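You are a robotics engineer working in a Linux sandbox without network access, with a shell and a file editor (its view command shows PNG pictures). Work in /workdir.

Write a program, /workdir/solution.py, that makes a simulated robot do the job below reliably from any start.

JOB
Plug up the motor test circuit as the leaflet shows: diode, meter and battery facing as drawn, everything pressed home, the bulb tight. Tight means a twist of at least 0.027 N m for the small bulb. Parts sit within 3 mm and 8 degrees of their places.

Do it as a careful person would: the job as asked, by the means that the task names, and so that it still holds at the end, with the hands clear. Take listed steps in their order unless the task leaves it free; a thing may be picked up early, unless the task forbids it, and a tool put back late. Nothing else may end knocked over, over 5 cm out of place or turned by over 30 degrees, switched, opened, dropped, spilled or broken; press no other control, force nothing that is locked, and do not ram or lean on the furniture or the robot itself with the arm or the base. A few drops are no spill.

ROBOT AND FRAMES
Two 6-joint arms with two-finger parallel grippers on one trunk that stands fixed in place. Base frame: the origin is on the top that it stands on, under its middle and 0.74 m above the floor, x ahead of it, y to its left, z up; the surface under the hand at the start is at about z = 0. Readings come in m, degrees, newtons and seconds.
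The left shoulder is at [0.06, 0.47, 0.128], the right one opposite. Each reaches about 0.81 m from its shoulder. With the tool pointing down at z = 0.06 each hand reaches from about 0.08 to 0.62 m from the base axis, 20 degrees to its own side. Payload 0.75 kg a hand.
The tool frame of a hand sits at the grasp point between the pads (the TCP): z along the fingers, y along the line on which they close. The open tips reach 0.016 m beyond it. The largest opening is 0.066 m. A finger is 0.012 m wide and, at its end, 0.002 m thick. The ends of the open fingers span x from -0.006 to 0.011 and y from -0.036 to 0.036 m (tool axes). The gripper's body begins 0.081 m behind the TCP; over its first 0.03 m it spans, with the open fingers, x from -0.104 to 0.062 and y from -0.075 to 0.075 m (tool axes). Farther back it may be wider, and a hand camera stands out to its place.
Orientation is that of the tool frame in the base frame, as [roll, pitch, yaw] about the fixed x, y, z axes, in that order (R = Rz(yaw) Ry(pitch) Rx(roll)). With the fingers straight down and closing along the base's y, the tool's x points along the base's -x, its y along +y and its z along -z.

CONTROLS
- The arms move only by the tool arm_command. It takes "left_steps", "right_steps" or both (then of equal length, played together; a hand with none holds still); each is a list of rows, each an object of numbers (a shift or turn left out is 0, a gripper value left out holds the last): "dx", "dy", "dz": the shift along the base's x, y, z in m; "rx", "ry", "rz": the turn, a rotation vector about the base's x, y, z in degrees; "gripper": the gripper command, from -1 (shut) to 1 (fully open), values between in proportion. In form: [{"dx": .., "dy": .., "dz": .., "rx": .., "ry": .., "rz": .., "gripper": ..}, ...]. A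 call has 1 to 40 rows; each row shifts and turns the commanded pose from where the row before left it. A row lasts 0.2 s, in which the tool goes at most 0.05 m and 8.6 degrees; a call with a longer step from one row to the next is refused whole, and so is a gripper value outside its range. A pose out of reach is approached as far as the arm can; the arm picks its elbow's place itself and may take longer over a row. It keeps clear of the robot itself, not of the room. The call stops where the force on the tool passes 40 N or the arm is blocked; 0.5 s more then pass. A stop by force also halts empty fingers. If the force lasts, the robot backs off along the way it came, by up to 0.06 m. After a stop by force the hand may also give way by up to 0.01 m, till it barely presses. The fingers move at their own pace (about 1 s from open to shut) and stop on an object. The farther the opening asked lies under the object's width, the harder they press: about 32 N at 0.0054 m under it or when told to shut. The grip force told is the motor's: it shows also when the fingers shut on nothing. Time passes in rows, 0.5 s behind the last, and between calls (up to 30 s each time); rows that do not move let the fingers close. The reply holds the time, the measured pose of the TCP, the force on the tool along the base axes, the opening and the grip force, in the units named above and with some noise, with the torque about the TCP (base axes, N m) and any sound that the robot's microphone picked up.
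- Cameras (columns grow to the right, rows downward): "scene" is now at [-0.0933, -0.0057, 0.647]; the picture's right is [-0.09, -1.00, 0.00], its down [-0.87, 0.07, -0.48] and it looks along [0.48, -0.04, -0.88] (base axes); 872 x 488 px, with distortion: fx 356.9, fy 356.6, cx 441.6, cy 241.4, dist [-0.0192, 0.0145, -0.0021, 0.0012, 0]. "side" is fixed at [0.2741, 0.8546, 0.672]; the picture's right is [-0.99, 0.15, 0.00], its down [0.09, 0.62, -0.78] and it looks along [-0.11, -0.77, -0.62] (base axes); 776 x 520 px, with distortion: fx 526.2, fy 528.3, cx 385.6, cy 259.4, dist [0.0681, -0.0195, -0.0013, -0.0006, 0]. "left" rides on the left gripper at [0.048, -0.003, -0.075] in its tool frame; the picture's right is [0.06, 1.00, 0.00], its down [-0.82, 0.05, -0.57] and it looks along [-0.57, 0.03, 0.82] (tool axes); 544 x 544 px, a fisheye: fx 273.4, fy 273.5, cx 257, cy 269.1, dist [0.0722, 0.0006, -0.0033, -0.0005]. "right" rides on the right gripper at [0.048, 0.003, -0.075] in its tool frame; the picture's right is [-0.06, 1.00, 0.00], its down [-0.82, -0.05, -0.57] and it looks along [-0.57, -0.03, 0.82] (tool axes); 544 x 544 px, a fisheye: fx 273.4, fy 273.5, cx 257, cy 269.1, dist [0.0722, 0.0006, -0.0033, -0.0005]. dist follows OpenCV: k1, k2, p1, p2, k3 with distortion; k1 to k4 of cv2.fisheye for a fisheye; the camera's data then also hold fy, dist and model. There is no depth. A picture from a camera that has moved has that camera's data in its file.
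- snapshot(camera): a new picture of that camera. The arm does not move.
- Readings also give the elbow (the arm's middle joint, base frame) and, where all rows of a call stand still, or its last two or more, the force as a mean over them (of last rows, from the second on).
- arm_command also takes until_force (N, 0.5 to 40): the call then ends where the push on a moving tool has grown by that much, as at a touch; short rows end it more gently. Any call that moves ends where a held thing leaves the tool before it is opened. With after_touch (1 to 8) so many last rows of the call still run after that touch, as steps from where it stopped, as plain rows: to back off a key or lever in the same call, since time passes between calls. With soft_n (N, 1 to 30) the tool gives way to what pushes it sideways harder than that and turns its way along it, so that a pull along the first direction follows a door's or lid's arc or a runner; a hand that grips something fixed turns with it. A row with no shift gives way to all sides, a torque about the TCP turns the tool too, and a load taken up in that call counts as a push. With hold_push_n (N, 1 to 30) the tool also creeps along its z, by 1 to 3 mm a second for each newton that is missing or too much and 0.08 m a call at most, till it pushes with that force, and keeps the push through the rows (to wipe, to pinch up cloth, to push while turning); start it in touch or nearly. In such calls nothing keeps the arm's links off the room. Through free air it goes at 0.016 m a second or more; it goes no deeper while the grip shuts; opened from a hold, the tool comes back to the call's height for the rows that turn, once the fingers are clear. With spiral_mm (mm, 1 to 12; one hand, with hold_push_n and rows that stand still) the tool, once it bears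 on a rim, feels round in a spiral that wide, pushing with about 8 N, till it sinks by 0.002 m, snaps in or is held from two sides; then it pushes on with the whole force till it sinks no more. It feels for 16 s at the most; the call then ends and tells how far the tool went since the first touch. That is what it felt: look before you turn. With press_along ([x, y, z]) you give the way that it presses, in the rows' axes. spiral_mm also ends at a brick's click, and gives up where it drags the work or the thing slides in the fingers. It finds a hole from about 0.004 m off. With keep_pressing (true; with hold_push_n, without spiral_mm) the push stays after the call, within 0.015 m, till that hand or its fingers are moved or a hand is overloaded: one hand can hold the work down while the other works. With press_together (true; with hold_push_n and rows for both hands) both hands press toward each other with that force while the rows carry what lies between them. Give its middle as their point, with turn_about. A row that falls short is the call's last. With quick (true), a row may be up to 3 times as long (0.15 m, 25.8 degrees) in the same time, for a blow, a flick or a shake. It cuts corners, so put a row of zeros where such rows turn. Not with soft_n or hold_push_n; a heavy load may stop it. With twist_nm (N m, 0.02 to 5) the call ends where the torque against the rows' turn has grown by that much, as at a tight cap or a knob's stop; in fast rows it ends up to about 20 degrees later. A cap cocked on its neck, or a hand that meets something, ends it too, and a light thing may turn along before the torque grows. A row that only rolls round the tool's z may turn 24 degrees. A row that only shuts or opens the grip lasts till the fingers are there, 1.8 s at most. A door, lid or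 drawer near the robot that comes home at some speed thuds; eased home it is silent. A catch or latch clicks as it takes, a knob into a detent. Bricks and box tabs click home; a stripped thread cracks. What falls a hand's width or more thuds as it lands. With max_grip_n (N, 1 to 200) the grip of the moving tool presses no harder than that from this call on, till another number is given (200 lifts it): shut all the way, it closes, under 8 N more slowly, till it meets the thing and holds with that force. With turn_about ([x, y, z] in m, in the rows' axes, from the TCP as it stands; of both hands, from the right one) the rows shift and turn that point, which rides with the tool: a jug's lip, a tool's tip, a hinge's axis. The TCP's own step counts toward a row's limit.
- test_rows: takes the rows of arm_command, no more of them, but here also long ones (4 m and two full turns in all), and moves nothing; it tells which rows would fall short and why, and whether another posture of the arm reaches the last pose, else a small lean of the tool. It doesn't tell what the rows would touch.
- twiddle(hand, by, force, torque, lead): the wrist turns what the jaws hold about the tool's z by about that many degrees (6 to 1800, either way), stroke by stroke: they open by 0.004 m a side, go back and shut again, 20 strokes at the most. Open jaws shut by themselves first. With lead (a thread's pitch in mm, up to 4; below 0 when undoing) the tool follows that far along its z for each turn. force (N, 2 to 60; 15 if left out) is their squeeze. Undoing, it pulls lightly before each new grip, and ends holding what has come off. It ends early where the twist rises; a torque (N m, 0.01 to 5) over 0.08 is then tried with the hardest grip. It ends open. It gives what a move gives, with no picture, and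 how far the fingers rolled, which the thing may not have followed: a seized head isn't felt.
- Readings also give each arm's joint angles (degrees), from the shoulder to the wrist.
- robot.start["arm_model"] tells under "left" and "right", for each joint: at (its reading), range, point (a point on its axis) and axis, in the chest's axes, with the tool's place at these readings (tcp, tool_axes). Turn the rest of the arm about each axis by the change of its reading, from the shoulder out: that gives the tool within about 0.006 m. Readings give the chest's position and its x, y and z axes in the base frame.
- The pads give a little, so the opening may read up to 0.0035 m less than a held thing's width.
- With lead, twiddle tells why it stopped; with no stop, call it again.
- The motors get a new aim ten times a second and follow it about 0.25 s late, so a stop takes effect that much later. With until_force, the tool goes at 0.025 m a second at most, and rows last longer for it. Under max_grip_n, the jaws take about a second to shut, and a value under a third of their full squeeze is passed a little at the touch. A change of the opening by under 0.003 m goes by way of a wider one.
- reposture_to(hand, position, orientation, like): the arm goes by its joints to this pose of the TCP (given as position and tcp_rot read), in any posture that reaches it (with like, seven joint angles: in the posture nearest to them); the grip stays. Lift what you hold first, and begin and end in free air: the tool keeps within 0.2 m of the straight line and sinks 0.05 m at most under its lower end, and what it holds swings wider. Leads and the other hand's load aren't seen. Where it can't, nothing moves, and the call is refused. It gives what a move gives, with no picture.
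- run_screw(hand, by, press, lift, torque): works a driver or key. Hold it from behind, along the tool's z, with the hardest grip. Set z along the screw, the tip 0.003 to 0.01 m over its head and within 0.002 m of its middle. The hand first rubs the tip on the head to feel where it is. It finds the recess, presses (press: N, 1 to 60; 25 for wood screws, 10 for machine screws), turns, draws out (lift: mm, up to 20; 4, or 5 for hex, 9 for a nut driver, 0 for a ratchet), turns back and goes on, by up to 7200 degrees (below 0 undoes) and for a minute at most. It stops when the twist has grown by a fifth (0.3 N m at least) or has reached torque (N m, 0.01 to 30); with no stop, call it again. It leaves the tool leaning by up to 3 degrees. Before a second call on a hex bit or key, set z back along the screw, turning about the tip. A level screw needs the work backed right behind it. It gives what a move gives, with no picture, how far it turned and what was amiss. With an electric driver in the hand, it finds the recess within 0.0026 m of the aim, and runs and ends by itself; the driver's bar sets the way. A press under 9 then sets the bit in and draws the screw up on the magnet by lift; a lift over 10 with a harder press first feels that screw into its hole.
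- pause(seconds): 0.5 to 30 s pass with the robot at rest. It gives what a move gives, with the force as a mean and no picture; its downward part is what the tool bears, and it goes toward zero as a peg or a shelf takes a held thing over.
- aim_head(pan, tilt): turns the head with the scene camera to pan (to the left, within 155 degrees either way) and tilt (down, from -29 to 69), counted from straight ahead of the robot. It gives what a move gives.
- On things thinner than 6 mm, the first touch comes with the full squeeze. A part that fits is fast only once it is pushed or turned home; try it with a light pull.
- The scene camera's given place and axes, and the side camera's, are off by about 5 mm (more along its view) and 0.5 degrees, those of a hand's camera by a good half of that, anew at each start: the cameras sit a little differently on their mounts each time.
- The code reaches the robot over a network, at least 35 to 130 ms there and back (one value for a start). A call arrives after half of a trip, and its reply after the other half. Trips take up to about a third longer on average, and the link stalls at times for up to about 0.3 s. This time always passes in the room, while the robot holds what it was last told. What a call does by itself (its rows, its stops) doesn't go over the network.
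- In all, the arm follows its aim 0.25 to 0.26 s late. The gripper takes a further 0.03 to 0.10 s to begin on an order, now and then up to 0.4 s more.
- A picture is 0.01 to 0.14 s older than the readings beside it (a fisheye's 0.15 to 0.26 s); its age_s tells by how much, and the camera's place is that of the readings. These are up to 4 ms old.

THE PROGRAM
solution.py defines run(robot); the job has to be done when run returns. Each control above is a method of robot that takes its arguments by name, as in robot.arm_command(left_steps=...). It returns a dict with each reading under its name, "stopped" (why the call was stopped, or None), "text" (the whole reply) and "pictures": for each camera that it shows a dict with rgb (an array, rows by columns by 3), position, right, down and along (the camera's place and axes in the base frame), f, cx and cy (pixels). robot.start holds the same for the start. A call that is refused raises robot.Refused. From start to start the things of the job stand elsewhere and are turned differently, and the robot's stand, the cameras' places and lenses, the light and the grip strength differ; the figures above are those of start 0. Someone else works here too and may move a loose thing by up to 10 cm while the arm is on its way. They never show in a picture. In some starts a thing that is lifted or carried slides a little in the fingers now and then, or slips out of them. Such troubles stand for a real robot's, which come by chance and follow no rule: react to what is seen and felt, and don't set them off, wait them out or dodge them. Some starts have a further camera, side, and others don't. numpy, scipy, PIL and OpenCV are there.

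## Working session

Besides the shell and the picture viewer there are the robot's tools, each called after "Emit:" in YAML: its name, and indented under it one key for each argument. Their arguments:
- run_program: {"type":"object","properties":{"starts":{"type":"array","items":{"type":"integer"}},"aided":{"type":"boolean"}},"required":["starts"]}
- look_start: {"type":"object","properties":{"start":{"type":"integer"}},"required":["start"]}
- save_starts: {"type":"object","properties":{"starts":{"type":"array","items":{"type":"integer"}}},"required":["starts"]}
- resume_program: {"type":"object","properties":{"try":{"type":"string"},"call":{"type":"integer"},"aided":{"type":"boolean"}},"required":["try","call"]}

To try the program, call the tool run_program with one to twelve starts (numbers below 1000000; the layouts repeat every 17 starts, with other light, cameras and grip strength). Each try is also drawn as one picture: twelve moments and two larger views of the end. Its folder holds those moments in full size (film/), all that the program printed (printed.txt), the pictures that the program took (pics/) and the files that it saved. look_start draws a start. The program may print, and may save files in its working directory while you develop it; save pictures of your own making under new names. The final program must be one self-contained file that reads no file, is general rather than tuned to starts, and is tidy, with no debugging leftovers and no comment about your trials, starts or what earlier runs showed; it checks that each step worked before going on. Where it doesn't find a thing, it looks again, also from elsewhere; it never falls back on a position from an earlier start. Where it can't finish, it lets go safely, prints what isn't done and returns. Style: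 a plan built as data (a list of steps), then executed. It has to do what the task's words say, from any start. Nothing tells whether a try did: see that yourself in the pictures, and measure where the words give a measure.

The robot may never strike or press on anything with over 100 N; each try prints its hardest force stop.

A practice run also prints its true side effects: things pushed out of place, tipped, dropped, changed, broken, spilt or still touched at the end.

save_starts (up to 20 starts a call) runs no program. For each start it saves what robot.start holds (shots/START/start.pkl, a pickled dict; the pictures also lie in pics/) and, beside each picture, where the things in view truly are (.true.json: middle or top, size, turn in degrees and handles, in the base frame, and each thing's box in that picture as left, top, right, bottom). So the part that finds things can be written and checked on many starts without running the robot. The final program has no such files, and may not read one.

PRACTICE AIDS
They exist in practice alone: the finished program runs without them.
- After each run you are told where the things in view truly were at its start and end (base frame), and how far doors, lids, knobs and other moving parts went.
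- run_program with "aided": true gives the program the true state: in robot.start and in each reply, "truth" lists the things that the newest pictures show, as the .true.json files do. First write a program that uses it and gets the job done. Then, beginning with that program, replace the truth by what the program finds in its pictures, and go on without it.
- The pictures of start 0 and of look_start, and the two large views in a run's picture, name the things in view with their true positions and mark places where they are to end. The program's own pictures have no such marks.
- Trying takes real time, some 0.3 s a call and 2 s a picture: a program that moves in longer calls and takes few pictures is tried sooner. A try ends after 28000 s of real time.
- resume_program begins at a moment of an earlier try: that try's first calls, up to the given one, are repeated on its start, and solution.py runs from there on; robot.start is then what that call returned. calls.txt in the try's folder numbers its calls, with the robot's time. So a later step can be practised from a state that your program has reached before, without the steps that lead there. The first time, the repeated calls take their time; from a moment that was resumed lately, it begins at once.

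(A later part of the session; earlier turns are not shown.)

```bash
cd /workdir/dev; wc -l src/*; cat src/75_scout.py
```

```text
   121 src/10_head.py
   197 src/20_body.py
   115 src/30_parts.py
    37 src/35_hand.py
   435 src/40_vision.py
   251 src/50_arm.py
   146 src/55_calib.py
    49 src/58_survey.py
   153 src/60_space.py
   230 src/70_grasp.py
   145 src/75_scout.py
   365 src/80_job.py
    73 src/90_plan.py
  2317 total
# ---------------------------------------------------------------- looking about

# For the left hand: the tool's place in mm, and its turns about x, y and z in degrees.
BOARD_VIEWS = [(20, 80, 160, 0, 0, 0), (-20, 70, 130, 0, 0, -80), (0, 50, 130, 0, 0, -150),
               (-30, 40, 150, -50, 0, -90), (-20, 110, 140, 10, -25, -30), (30, 110, 140, 0, 25, 0)]
TABLE_VIEWS = [(80, 250, 170, 0, 0, 0), (80, 400, 170, 0, 0, 0), (-80, 360, 170, 0, 0, 0),
               (-100, 180, 170, 0, 0, 0), (-150, 110, 170, 0, 15, -60)]
HEAD_AIMS = [(0, 62), (20, 55), (-20, 55), (0, 45)]


def believable(fit, doubt=0):
    return fit.score > 30 + min(doubt, 0) and fit.merit > 225 + doubt


def squared_up(kind, place):
    """The same pose, but for a round part with its x axis level, and for the propeller with its blades' top side up."""
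    if kind is PROPELLER and place[2, 2] < 0:
        return place @ shift(7.5 * MM * Z) @ about(X, np.pi)
    return place if kind.symmetry else place @ about(Z, np.arctan2(-place[2, 0], place[2, 1]))


class Scout:
    """Calibrates the arms on the board, finds the loose parts and measures how they lie."""

    def __init__(self, rig):
        self.rig, self.survey = rig, None
        self.duds = []
        for arm in rig.arms:
            rig.follow(arm, [arm.joints_for(parking(arm))])
        benches = (find_board(self.head_view(*aim)) for aim in HEAD_AIMS)
        bench = next((bench for bench in benches if bench is not None), None)
        if bench is None:
            raise Setback("the board is not to be seen")
        self.stand = inverse(bench)
        self.space = Space(rig, self.stand)
        calibrations = [Calibration(arm, self.stand) for arm in rig.arms]
        self.survey = Survey([view for c in calibrations for view in self.calibrate(c)] + [self.overview()])

    def head_view(self, pan, tilt):
        """A view from the head, with the camera's pose in the robot's base frame."""
        self.rig.call("aim_head", pan=pan, tilt=tilt)
        picture = self.rig.robot.snapshot(camera="scene")["pictures"]["scene"]
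        return View(picture, given_camera(picture), [200] * 3, slack=8 * MM)

    def overview(self):
        view = self.head_view(*HEAD_AIMS[0])
        view.camera, view.blockers = self.stand @ view.camera, [arm.solid(arm.q) for arm in self.rig.arms]
        view.white = np.float32(np.median(board_white(view), 0))
        return view

    def tour(self, arm, stops, offset=0 * Z):
        """Gives a view from each of the stops that the arm can get to."""
        for x, y, z, roll, pitch, yaw in stops:
            tool = shift(np.array([x, -arm.side * y, z]) * MM + offset) @ about(X, -arm.side * roll * DEG) \
                @ about(Y, pitch * DEG) @ about(Z, -arm.side * yaw * DEG) @ DOWN
            if np.isfinite(arm.strain(tool)):
                with suppress(Setback):
                    self.space.travel(arm, tool)
                    yield self.rig.look(arm, slack=2 * MM)

    def calibrate(self, calibration):
        """Calibrates an arm on the board's sockets; gives the views that it took of the board and the table."""
        arm, views = calibration.arm, []
        for view in self.tour(arm, BOARD_VIEWS):
            view, points, pixels = registered(roughly_registered(view), (8 * MM, 4 * MM, 1.5 * MM), 30 * WOBBLE)
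            if len(points) >= 6:
                calibration.add(arm.q, view, points, pixels)
                views.append(view)
        if len(views) < 3:
            raise Setback(f"the {arm.hand} camera does not make out the board")
        arm.white = np.median(np.vstack([board_white(view) for view in views]), 0)
        for view in views:
            view.white = np.float32(arm.white)
        calibration.add(None, placed(views[0], arm.eye), *spot_fingertips(arm, views))
        for view in self.tour(arm, TABLE_VIEWS):
            view, points, pixels = registered(view, (5 * MM, 1.5 * MM), 6 * WOBBLE)
            if len(points) >= 4:
                calibration.add(arm.q, view, points, pixels)
            views.append(view)
        self.space.park(arm)
        return views

    def look_round(self, offset):
        """Surveys the whole table anew, from stops that are shifted by the offset."""
        views = []
        for arm in self.rig.arms:
            self.rig.spread(arm, WIDEST)
            views += self.tour(arm, BOARD_VIEWS[:1] + TABLE_VIEWS, offset)
            self.space.park(arm)
        self.survey = Survey(views + [self.overview()])

    def close_views(self, point):
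        """Two close views of a point, by the arm that is best placed for it."""
        (cost, tools), arm = min(((self.space.viewpoints(arm, point), arm) for arm in self.rig.arms), key=lambda o: o[0][0])
        if not np.isfinite(cost):
            raise Setback("no camera can be brought near")
        self.rig.spread(arm, WIDEST)
        views = []
        for tool in tools:
            self.space.travel(arm, tool)
            views.append(self.rig.look(arm))
        return views

    def inspect(self, kind, point, views):
        """Notes the part of this kind, or of its colour, that the views show near the point."""
        for view in views:
            view.blockers.append(self.space.ground().beside(point))
        fits = [(Search(k, views, point, self.space.ground()).best(), k) for k in KINDS if k.colour == kind.colour]
        fit, kind = max(fits, key=lambda found: found[0].score)
        part = Part(kind, squared_up(kind, fit.place), views)
        if believable(fit, self.doubt(part.core)) and self.space.taken().gaps(part.core) > 0:
            self.space.loose.append(part)
        else:
            self.duds.append(point)

    def doubt(self, point):
        """How much speaks against a spot for having let one down before; on the board, pale parts show less."""
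        duds = sum(np.linalg.norm(point - dud) < 15 * MM for dud in self.duds)
        return 25 * min(duds, 3) - 50 * (FIXTURE.gaps(point * [1, 1, 0] + (BOARD_TOP - MM) * Z) < 0)

    def follow_leads(self, kind, count, survey, most):
        """Inspects the likeliest spots of a survey until so many loose parts of the kind are known."""
        leads = survey.leads(kind, self.space.taken()) if len(self.space.lying(kind)) < count else []
        leads.sort(key=lambda lead: self.doubt(lead[0]) - lead[1])
        for point, _ in leads[:count + most]:
            if len(self.space.lying(kind)) < count and self.space.taken().gaps(point) > 4 * MM:
                try:
                    self.inspect(kind, point, self.close_views(point))
                except Setback:
                    self.duds.append(point)

    def find(self, kind, count, last_seen):
        """Sees to it that so many loose parts of the kind are known: looks where one was last seen, then all round."""
        if len(self.space.lying(kind)) < count and last_seen is not None:
            point = last_seen * [1, 1, 0] + (max(floors_near(self.space.ground(), last_seen)) + 12 * MM) * Z
            with suppress(Setback):
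                views = self.close_views(point)
                self.inspect(kind, point, views)
                self.follow_leads(kind, count, Survey(views), 0)
        for offset in (0 * Z, [-0.04, 0.03, -0.02], [0.02, -0.05, 0.02]):
            if len(self.space.lying(kind)) < count:
                self.look_round(np.array(offset))
                self.follow_leads(kind, count, self.survey, 3)
```

```bash
cd /workdir/dev; cat src/80_job.py
```

```text
# ---------------------------------------------------------------- handling

HALF_TURN = about(Z, np.pi)


def differ(a, b, most_shift, most_turn):
    return distance(a, b) > most_shift or angle(a, b) > most_turn


class Worker:
    """Picks up parts, passes them from hand to hand and sets them in their places."""

    def __init__(self, rig, scout):
        self.rig, self.scout, self.space = rig, scout, scout.space
        self.astray, self.setbacks = None, 0

    @property
    def holder(self):
        return next((arm for arm in self.rig.arms if arm.load), None)

    def carry_out(self, step):
        """Tries a step until it has worked; the planning shies from each pose that it went wrong at."""
        for arm in self.rig.arms:
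            arm.mishaps.clear()
        for self.setbacks in range(ATTEMPTS):
            try:
                step.action(self, step)
                return self.press_popped(step)
            except Setback as setback:
                print(f"{step.kind.name}: {setback}")
                arm, tool = self.space.errand
                arm.mishaps.append(tool)
                self.take_stock()
        raise Setback(f"the {step.kind.name} could not be dealt with")

    def take_stock(self):
        """Notes a part that has slipped out of the fingers."""
        arm = self.holder
        if arm and arm.opening < 0.5 * arm.grasp.width:
            self.astray, arm.load = (arm.load.kind, arm.tool[:3, 3]), None

    @contextmanager
    def reaching(self, arm):
        """Takes the hand back to where it is now if anything goes wrong, with open fingers unless it has a load."""
        tool, opening = arm.tool, arm.opening
        try:
            yield
        except Setback:
            self.take_stock()
            if not arm.load:
                self.rig.spread(arm, max(opening, arm.opening + 6 * MM))
            self.rig.glide(arm, tool)
            raise

    def sight_board(self, arm, slack):
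        """A view by this hand, put right by the landmarks in it; and the pose that turns bench poses into the arm's own."""
        view = self.rig.look(arm, slack)
        if view.eye[2] < 0.25:
            view, _, _ = registered(view, (3 * MM, 1.5 * MM), 2 * WOBBLE)
        return view, arm.tool @ arm.eye @ inverse(view.camera)

    # ------------------------------------------------------------ taking

    def fetch(self, step, ends):
        """Picks up a part for the step; gives the rest of its route."""
        near = step.seats[0, :3, 3]
        if self.astray:
            (kind, near), self.astray = self.astray, None
            self.scout.find(kind, len(self.space.lying(kind)) + 1, near)
        self.scout.find(step.kind, 1, None)
        parts = sorted(self.space.lying(step.kind), key=lambda part: np.linalg.norm(part.core - near))
        if not parts:
            raise Setback("it is not to be found")
        for part in parts:
            _, route = cheapest_route(part.kind, self.rig.arms, self.starts(part), ends, self.space.skyline())
            if route and (route[0].cost < 4 or self.setbacks % 3 != 1):
                self.pick(part, route[0])
                return route[1:]
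        self.make_room(parts[0])
        raise Setback("there was no good way to its place from where it lay")

    def starts(self, part):
        return bench_holds(self.rig.arms, grasps_of(part.kind), [part.place], self.space.obstacles([part]))

    def make_room(self, wanted):
        """Carries the part to an easier spot or draws it out of its corner; if that is no use, moves a neighbour."""
        neighbours = [part for part in self.space.loose if np.linalg.norm(part.core - wanted.core) < 0.07]
        neighbours.sort(key=lambda part: np.linalg.norm(part.core - wanted.core))
        touches = bench_holds(self.rig.arms, touches_of(wanted), [wanted.place], self.space.obstacles([wanted]))
        for part in neighbours[:1] if touches and self.setbacks < 3 else neighbours:
            starts = self.starts(part)
            if starts and starts[0].cost < 4:
                self.pick(part, starts[0])
                self.measure_load(starts[0].arm, self.rig.look(starts[0].arm, 0.15 * MM))
                return self.lay_down(starts[0].arm, part.place @ inverse(starts[0].arm.load.place))
        self.space.loose.remove(wanted)
        self.astray = wanted.kind, wanted.core
        if touches:
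            self.draw_out(wanted, touches[0].arm, touches[0].tool)

    def draw_out(self, part, arm, tool):
        """Slides a part toward free room with the fingertips resting on it."""
        move = self.space.way_out(arm, part, tool)
        self.space.travel(arm, shift(45 * MM * Z) @ tool)
        self.rig.spread(arm, 0)
        with self.reaching(arm):
            self.rig.approach(arm, shift(5 * MM * Z) @ tool, -Z, within=2 * MM)
            self.rig.wipe(arm, move)
        self.astray = part.kind, part.core + move
        self.rig.glide(arm, shift(55 * MM * Z) @ arm.tool)

    def pick(self, part, hold):
        arm, rig = hold.arm, self.rig
        self.space.travel(arm, hold.tool @ shift(-45 * MM * Z))
        rig.spread(arm, hold.opening)
        self.space.loose.remove(part)
        self.astray = part.kind, part.core
        view = rig.look(arm, 0.2 * MM)
        view.blockers.append(self.space.obstacles().beside(part.core))
        firm = firmness(np.eye(4), (3, 3, 0.7), (1, 1, 3))
        fit = refit(part.kind, [view], part.place, firm)
        if not believable(fit, -70) or differ(fit.place, part.place, 4 * MM, 8 * DEG):
            self.scout.duds.append(part.core)
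            raise Setback("it is not where it was")
        for earlier in part.views:
            earlier.slack = 1.2 * MM
        part.place = hold.place = refit(part.kind, [*part.views, view], part.place, firm).place
        with self.reaching(arm):
            rig.approach(arm, hold.tool, hold.tool[:3, 2])
            self.shut_on(arm, hold.grasp, part)
        self.astray = None
        rig.glide(arm, shift(45 * MM * Z) @ arm.tool, 10 * MM)

    def shut_on(self, arm, grasp, part):
        """Shuts the fingers on a part whose pose is known, and takes it as the load if it is between them."""
        self.rig.shut(arm, part.kind.squeeze)
        if not grasp.width - part.kind.give < arm.opening < grasp.width + 2.5 * MM:
            raise Setback("the fingers missed it")
        place = inverse(arm.tool) @ part.place
        across = place[:3, :3] @ grasp.tool[:3, 1]
        contact = apply(place, grasp.contact)
        place = shift(contact * [1, 0, 1]) @ pose(turn(np.cross(across, Y))) @ shift(-contact) @ place
        arm.load = Part(part.kind, place, sureness=part.sureness, anchor=place)
        arm.grasp = replace(grasp, width=arm.opening + MM)

    def measure_load(self, arm, view):
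        """Measures how the part lies in the hand and which way it faces; tells whether it is made out there."""
        load, tool = arm.load, view.camera @ inverse(arm.eye)
        firm = firmness(tool, (1.5, 1, 1.5), (1.5, 0.7, 1.5))
        fit = refit(load.kind, [view], tool @ load.anchor, firm)
        slid = search_slid(load.kind, view, tool, tool @ load.anchor)
        if slid.merit > fit.merit + 65:
            fit, load.anchor = slid, inverse(tool) @ slid.place
        if load.kind.symmetry == 1:
            other = refit(load.kind, [view], fit.place @ HALF_TURN, firm)
            load.sureness += fit.score - other.score
            if load.sureness < 0:
                fit, load.anchor, load.sureness = other, inverse(tool) @ other.place, -load.sureness
        made_out = believable(fit, -45) and abs(arm.opening - arm.grasp.width) < 4.5 * MM
        if made_out:
            load.place = inverse(tool) @ fit.place
        return made_out

    def lay_down(self, arm, attitude=DOWN):
        """Lays what the hand holds on a free spot, with the tool leaning as in the given pose."""
        self.take_stock()
        if arm.load:
            tool, floor = self.space.free_spot(arm, attitude)
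            self.space.travel(arm, tool)
            drop = apply(arm.tool @ arm.load.place, arm.load.kind.body.corners)[:, 2].min() - floor
            self.rig.glide(arm, shift((12 * MM - min(drop, 80 * MM)) * Z) @ arm.tool)
            self.rig.bear_down(arm, 2)
            self.astray = arm.load.kind, arm.tool[:3, 3]
            self.let_go(arm, arm.opening + 12 * MM)

    def let_go(self, arm, opening, back=55 * MM):
        arm.load = None
        self.rig.spread(arm, opening)
        self.rig.glide(arm, arm.tool @ shift(-back * Z))

    # ------------------------------------------------------------ carrying

    def set_in(self, step):
        """Sees to it that a part sits in the step's place and, if it is one that snaps in, that it is home."""
        if self.holder and self.setbacks % 4 == 0:
            self.lay_down(self.holder)
        if not self.seated_for(step):
            self.bring(step)
        if step.kind in SHOULDERS and not self.seated_for(step).home:
            self.press_home(step)

    def bring(self, step):
        """Fetches a part, takes it along its route and sets it in place; plans anew whenever it has slid."""
        ends = step.holds(self.rig.arms, grasps_of(step.kind), self.space)
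        route = None if self.holder else self.fetch(step, ends)
        for _ in range(12):
            arm = self.holder
            view, bias = self.sight_board(arm, 0.15 * MM)
            if not self.measure_load(arm, view):
                self.lay_down(arm)
                raise Setback("it is not in the hand as it was")
            if not route or differ(inverse(arm.load.place), arm.grasp.tool, 3 * MM, 6 * DEG):
                route = self.route_onward(arm, step, ends)
            lift = step.stroke + 22 * MM if len(route) == 1 else 0
            tool = shift(lift * Z) @ route[0].place @ inverse(arm.load.place)
            if differ(arm.tool, tool, 20 * MM, 8 * DEG):
                self.space.travel(arm, tool)
            elif len(route) > 1:
                self.pass_over(arm, route.pop(0), view)
            else:
                return self.insert(step, route[0], bias)
        raise Setback("it does not stay put in the fingers")

    def route_onward(self, arm, step, ends):
        """The cheapest route for the part as it now lies in the hand; lays it down if there is none."""
        tool = inverse(arm.load.place)
        arm.grasp = Grasp(tool, arm.grasp.width, apply(tool @ inverse(arm.grasp.tool), arm.grasp.contact))
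        start = Hold(arm, arm.grasp, arm.tool @ arm.load.place)
        direct = step.holds([arm], [arm.grasp], self.space) if arm.load.kind is step.kind else []
        for hold in direct:
            hold.cost += 0.1 * np.abs(arm.joints_for(hold.tool) - arm.q).max()
        route = arm.load.kind is step.kind and cheapest_route(step.kind, self.rig.arms, [start], direct + ends, self.space.skyline())[1]
        if not route:
            self.lay_down(arm)
            raise Setback("no way to its place from this grasp")
        return route[1:]

    def pass_over(self, giver, hold, own):
        """Hands the part over, with the view of it that the giver has just taken."""
        taker, rig, load = hold.arm, self.rig, giver.load
        self.space.travel(taker, giver.tool @ load.place @ hold.grasp.tool @ shift(-55 * MM * Z))
        rig.spread(taker, hold.opening)
        own.slack = 2 * MM
        tool, core = own.camera @ inverse(giver.eye), shift(load.kind.core)
        with self.reaching(taker):
            for stages, within in (((25 * MM,), 4 * MM), ((10 * MM, 3 * MM, 0), 1.1 * MM)):
                fit = search_offered(load.kind, own, rig.look(taker, 0.2 * MM), tool, tool @ load.place)
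                if not believable(fit, -25):
                    raise Setback(f"the {taker.hand} camera does not see it")
                if angle(fit.place, tool @ load.place) > 8 * DEG:
                    load.anchor = pose(tool[:3, :3].T @ fit.place[:3, :3], load.core) @ inverse(core)
                    raise Setback("it has turned in the fingers")
                goal = fit.place @ hold.grasp.tool
                rig.approach(taker, goal, goal[:3, 2], stages, within)
            self.shut_on(taker, hold.grasp, Part(load.kind, fit.place, sureness=load.sureness))
        self.let_go(giver, giver.grasp.width + 2 * PASS_GAPE, 70 * MM)

    # ------------------------------------------------------------ setting in place

    def insert(self, step, hold, bias):
        """Feels the held part into its place, lets it go and checks it."""
        arm, rig, snaps = hold.arm, self.rig, self.rig.snaps
        load, seat = arm.load, bias @ hold.place
        with self.reaching(arm):
            rig.approach(arm, shift((step.stroke + 2 * MM) * Z) @ seat @ inverse(load.place), -Z)
            rig.feel_in(arm, step.push, 2 * MM + 0.6 * step.stroke, step.seek * min(1 + self.setbacks / 3, 1.7))
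            if rig.snaps <= snaps:
                self.measure_load(arm, rig.look(arm, 0.15 * MM))
                off = inverse(seat) @ arm.tool @ load.place
                sunk = -3 * MM < off[2, 3] < max(step.stroke - 3.5 * MM, 3 * MM)
                if not sunk or np.hypot(*off[:2, 3]) > 12 * MM or off[2, 2] < np.cos(18 * DEG):
                    raise Setback("it did not go in")
        part = Part(step.kind, hold.place, sureness=load.sureness)
        self.astray = part.kind, part.core
        self.let_go(arm, hold.opening)
        part.home = rig.snaps > snaps
        self.check_seat(part, self.sight_board(arm, 0.3 * MM)[0])

    def check_seat(self, part, view):
        """Notes the part as seated if this view, or else two more, show it in its place and facing the right way."""
        if part in self.space.seated:
            self.space.seated.remove(part)
        self.astray = part.kind, part.core
        kind, firm = part.kind, firmness(part.place, (1, 1, 3), (3, 3, 3))
        starts = part.place @ about(Z, np.arange(0, 120, 15 if kind is PROPELLER else 120) * DEG)
        for views in (lambda: [view], lambda: self.scout.close_views(part.core)):
            views = views()
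            fit = max((refit(kind, views, start, firm) for start in starts), key=lambda fit: fit.merit)
            lead = fit.score - refit(kind, views, fit.place @ HALF_TURN, firm).score if kind.symmetry == 1 else 0
            in_place = believable(fit, -60) and distance(fit.place, part.place) < 7 * MM and fit.place[2, 2] > np.cos(14 * DEG)
            if (in_place or part.home) and lead + min(part.sureness, 20) >= 0:
                self.space.seated.append(part)
                self.astray = None
                return
        raise Setback("it does not sit in its place")

    def seated_for(self, step):
        return next((part for part in self.space.seated
                     if part.kind is step.kind and distance(part.place, step.seats[0]) < 8 * MM), None)

    def press(self, part, push):
        """Presses a seated part down with the fingertips; gives the arm that did it."""
        rig = self.rig
        holds = bench_holds(rig.arms, presses_of(part.kind), [part.place], self.space.obstacles([part]))
        if not holds:
            raise Setback("it cannot be pressed")
        arm, tool, snaps = holds[0].arm, holds[0].tool, rig.snaps
        self.space.travel(arm, shift(45 * MM * Z) @ tool)
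        rig.spread(arm, holds[0].grasp.width)
        _, bias = self.sight_board(arm, 0.3 * MM)
        with self.reaching(arm):
            rig.approach(arm, shift(7 * MM * Z) @ bias @ tool, -Z, within=2 * MM)
            rig.bear_down(arm, push)
        part.home |= rig.snaps > snaps
        rig.glide(arm, shift(55 * MM * Z) @ arm.tool)
        return arm

    def press_home(self, step):
        """Presses the step's part; harder and harder while it has not snapped home."""
        part = self.seated_for(step)
        if not part:
            raise Setback("it is not in its place")
        for push in (22, 27, 30):
            arm = self.press(part, push)
            if part.home:
                return
        self.check_seat(part, self.sight_board(arm, 0.3 * MM)[0])
        print(f"{part.kind.name}: it sits in its place, but was not heard to snap home")

    def press_popped(self, step):
        """Presses the parts that were home, the nearest first, for as long as one of them has popped out."""
        home = sorted((part for part in self.space.seated if part.home), key=lambda part: distance(part.place, step.seats[0]))
        for part in home:
            if self.rig.snaps < len(home):
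                with suppress(Setback):
                    self.press(part, 22)
        self.rig.snaps = len(home)

    # ------------------------------------------------------------ screwing

    def stroke(self, step, part, sense):
        """Grips a seated bulb from above and turns it as far as the wrist goes; tells how far, and if it held out."""
        rig, width = self.rig, np.ptp(part.kind.body.corners[:, 0])
        tool = shift(step.seats[0, :3, 3] + (TIP[2] + 2 * MM) * Z) @ DOWN
        arm = min(rig.arms, key=lambda arm: arm.strain(tool))
        tool = arm.tool_at(np.r_[arm.joints_for(tool)[:5], -sense * arm.side * FULL_ROLL])
        self.space.travel(arm, shift(40 * MM * Z) @ tool)
        rig.spread(arm, width + 13 * MM)
        view, bias = self.sight_board(arm, 0.3 * MM)
        self.check_seat(part, view)
        with self.reaching(arm):
            rig.approach(arm, bias @ tool, -Z, (22 * MM, 10 * MM, 3 * MM, 0), 3.5 * MM)
            rig.shut(arm, part.kind.squeeze)
            turned, stopped = rig.wind(arm, sense, step.twist if sense > 0 else 3 * step.twist)
        held = abs(arm.opening - width) < 3.5 * MM
        self.let_go(arm, width + 13 * MM, 40 * MM)
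        return turned, stopped and held

    def screw_tight(self, step):
        """Turns the bulb until the twist has stopped one stroke, and at once the next; undoes an early jam."""
        if not self.seated_for(step):
            self.set_in(next(earlier for earlier in PLAN if earlier.kind is step.kind))
        part, total, stopped_before = self.seated_for(step), 0, False
        for _ in range(8):
            turned, stopped = self.stroke(step, part, 1)
            total += turned
            if stopped and stopped_before and turned < 60 * DEG:
                if total < 400 * DEG and not self.setbacks:
                    self.stroke(step, part, -1)
                    raise Setback("it jammed before it was in")
                return
            stopped_before = stopped
        raise Setback("it does not get tight")
```

```bash
cd /workdir/dev; cat src/90_plan.py; cat src/10_head.py; cat build.py; cat full.py
```

```text
# ---------------------------------------------------------------- the plan

ATTEMPTS = 9


@dataclass(eq=False)
class Step:
    """An action on a part over a socket; rows run from far to near and columns from left to right.

    The part ends at the level above the board, facing as given, a stroke below its first touch.
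    The push is in newtons, the seek for its hole in millimetres and the twist in newton metres.
    """
    action: object
    kind: Kind
    row: int
    column: int
    facing: float = -90 * DEG
    level: float = 0.0
    stroke: float = 13.8 * MM
    push: float = 22
    seek: float = 3
    twist: float = 0.0

    @property
    def seats(self):
        """All the poses in which the part is in its place."""
        count = 12 if self.level else self.kind.symmetry
        return shift(SOCKETS[self.row, self.column] + self.level * Z) @ about(Z, self.facing + np.arange(count) * 2 * np.pi / count)

    def holds(self, arms, grasps, space):
        return bench_holds(arms, grasps, self.seats, space.obstacles())


SET_IN, SCREW_TIGHT, PRESS_HOME = Worker.set_in, Worker.screw_tight, Worker.press_home
PLAN = [
    Step(SET_IN, LINK, 0, 3),
    Step(SET_IN, LINK, 1, 0),
    Step(SET_IN, LINK, 1, 3),
    Step(SET_IN, LINK, 2, 2),
    Step(SET_IN, DIODE, 0, 2, facing=90 * DEG),
    Step(SET_IN, RESISTOR, 1, 2),
    Step(SET_IN, METER, 0, 0),
    Step(SET_IN, HOLDER, 1, 1),
    Step(SET_IN, BULB, 1, 1, level=30 * MM, stroke=5.5 * MM, push=5),
    Step(SCREW_TIGHT, BULB, 1, 1, level=26 * MM, twist=0.06),
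    Step(PRESS_HOME, HOLDER, 1, 1),
    Step(SET_IN, CONTROL, 2, 3),
    Step(SET_IN, FUSE, 2, 1),
    Step(SET_IN, KNOB, 2, 3, level=21 * MM, stroke=11 * MM),
    Step(SET_IN, MOTOR, 0, 1),
    Step(SET_IN, PROPELLER, 0, 1, level=58 * MM, stroke=8 * MM, push=15, seek=2),
    Step(SET_IN, BATTERY, 2, 0),
]


def run(robot):
    rig, worker, to_do = Rig(robot), None, list(PLAN)
    try:
        scout = Scout(rig)
        worker = Worker(rig, scout)
        for kind in KINDS:
            scout.follow_leads(kind, sum(step.kind is kind and step.action is SET_IN for step in PLAN), scout.survey, 2)
        while to_do:
            worker.carry_out(to_do[0])
            to_do.pop(0)
    except Setback as setback:
        print(f"Giving up: {setback}. Not done: {', '.join(step.kind.name for step in to_do)}.")
    try:
        for arm in rig.arms if worker else ():
            worker.lay_down(arm)
            worker.space.park(arm)
    except Setback as setback:
        print(f"The hands could not be taken clear: {setback}.")
"""Plugs up the motor test circuit in the order of its leaflet.

The arms are first calibrated against the sockets of the board.  Each part is then found by
its colour, measured by fitting its model to pictures of the hand cameras, picked up, passed
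from hand to hand until it is held the right way up, set in its place and pressed home.
Poses are 4 x 4 matrices in the bench frame: the table top under the middle of the board,
x ahead, y to the left, z up.  Lengths are in metres, those of the models in millimetres.
"""
import copy
import itertools
from contextlib import contextmanager, suppress
from dataclasses import dataclass, field, replace
from functools import cache, cached_property

import cv2
import numpy as np
from scipy.ndimage import gaussian_filter
from scipy.optimize import least_squares
from scipy.spatial import ConvexHull
from scipy.spatial.transform import Rotation

MM = 0.001
DEG = np.pi / 180
HANDS = ("left", "right")
OTHER = {"left": "right", "right": "left"}
X, Y, Z = np.eye(3)
inverse = np.linalg.inv


class Setback(Exception):
    """Something did not go as meant; the step can be begun again."""


# ---------------------------------------------------------------- poses

def turn(vector):
    return cv2.Rodrigues(np.asarray(vector, float))[0]


def turn_vector(rotation):
    return Rotation.from_matrix(rotation[:3, :3]).as_rotvec()


def pose(rotation=np.eye(3), place=(0, 0, 0)):
    matrix = np.eye(4)
    matrix[:3, :3], matrix[:3, 3] = rotation, place
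    return matrix


def shift(places):
    matrices = np.zeros(np.shape(places)[:-1] + (4, 4)) + np.eye(4)
    matrices[..., :3, 3] = places
    return matrices


def apply(matrices, points):
    origins = matrices[..., None, :3, 3] if matrices.ndim > 2 else matrices[:3, 3]
    return points @ np.swapaxes(matrices[..., :3, :3], -1, -2) + origins


def about(axis, angles):
    """The poses turned by each of the angles about the x, y or z axis."""
    matrices = np.zeros(np.shape(angles) + (4, 4)) + np.eye(4)
    i, j = (np.argmax(axis) + 1) % 3, (np.argmax(axis) + 2) % 3
    matrices[..., i, i] = matrices[..., j, j] = np.cos(angles)
    matrices[..., j, i], matrices[..., i, j] = np.sin(angles), -np.sin(angles)
    return matrices


def products(*choices):
    """All products of one pose out of each of the choices, in their order."""
    poses = np.eye(4)[None]
    for choice in choices:
        poses = (poses[:, None] @ np.reshape(choice, (1, -1, 4, 4))).reshape(-1, 4, 4)
    return poses


def unit(vectors):
    return vectors / np.maximum(np.linalg.norm(vectors, axis=-1, keepdims=True), 1e-12)


def axes_from(z, y):
    """The rotation with this z axis, and its y axis as near to the given one as can be."""
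    z = unit(np.asarray(z, float))
    y = unit(y - z * (y @ z))
    return np.array([np.cross(y, z), y, z]).T


def nudge(vector):
    """The pose of a shift (first three numbers) and a turn (last three)."""
    return pose(turn(vector[3:]), vector[:3])


def as_vector(matrix):
    return np.r_[matrix[:3, 3], turn_vector(matrix)]


def angle(a, b):
    return np.arccos(np.clip((np.sum(a[..., :3, :3] * b[..., :3, :3], (-2, -1)) - 1) / 2, -1, 1))


def distance(a, b):
    return np.linalg.norm(a[..., :3, 3] - b[..., :3, 3], axis=-1)


def between(a, b, share):
    rotation = turn(share * turn_vector(b[:3, :3] @ a[:3, :3].T)) @ a[:3, :3]
    return pose(rotation, a[:3, 3] + share * (b[:3, 3] - a[:3, 3]))


def sphere(count):
    """Directions spread evenly all round."""
    z = 1 - (2 * np.arange(count) + 1) / count
    around = np.arange(count) * np.pi * (3 - np.sqrt(5))
    return np.c_[np.sqrt(1 - z * z) * np.cos(around), np.sqrt(1 - z * z) * np.sin(around), z]


def lattice(*axes):
    return np.stack(np.meshgrid(*axes, indexing="ij"), -1).reshape(-1, len(axes))


import glob,sys
src=''.join(open(f).read() for f in sorted(glob.glob('/workdir/dev/src/*.py'))).rstrip()+'\n'
open('/workdir/dev/sol.py','w').write(src)
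if len(sys.argv)>1:open('/workdir/solution.py','w').write(src)
import sys,importlib.util,traceback,time
def _load(name,path):
    sp=importlib.util.spec_from_file_location(name,path);m=importlib.util.module_from_spec(sp);sys.modules[name]=m;sp.loader.exec_module(m);return m
tr=_load('trace_dev','/workdir/dev/trace.py');sol=_load('sol','/workdir/dev/sol.py');tr.install(sol);log=tr.log
from sol import *
def run(robot):
    try:sol.run(tr.spy(robot))
    except Exception:log(traceback.format_exc());print(traceback.format_exc()[-500:])
    print('cpu %.0f wall %.0f'%(time.process_time(),time.time()-tr.T0))
```

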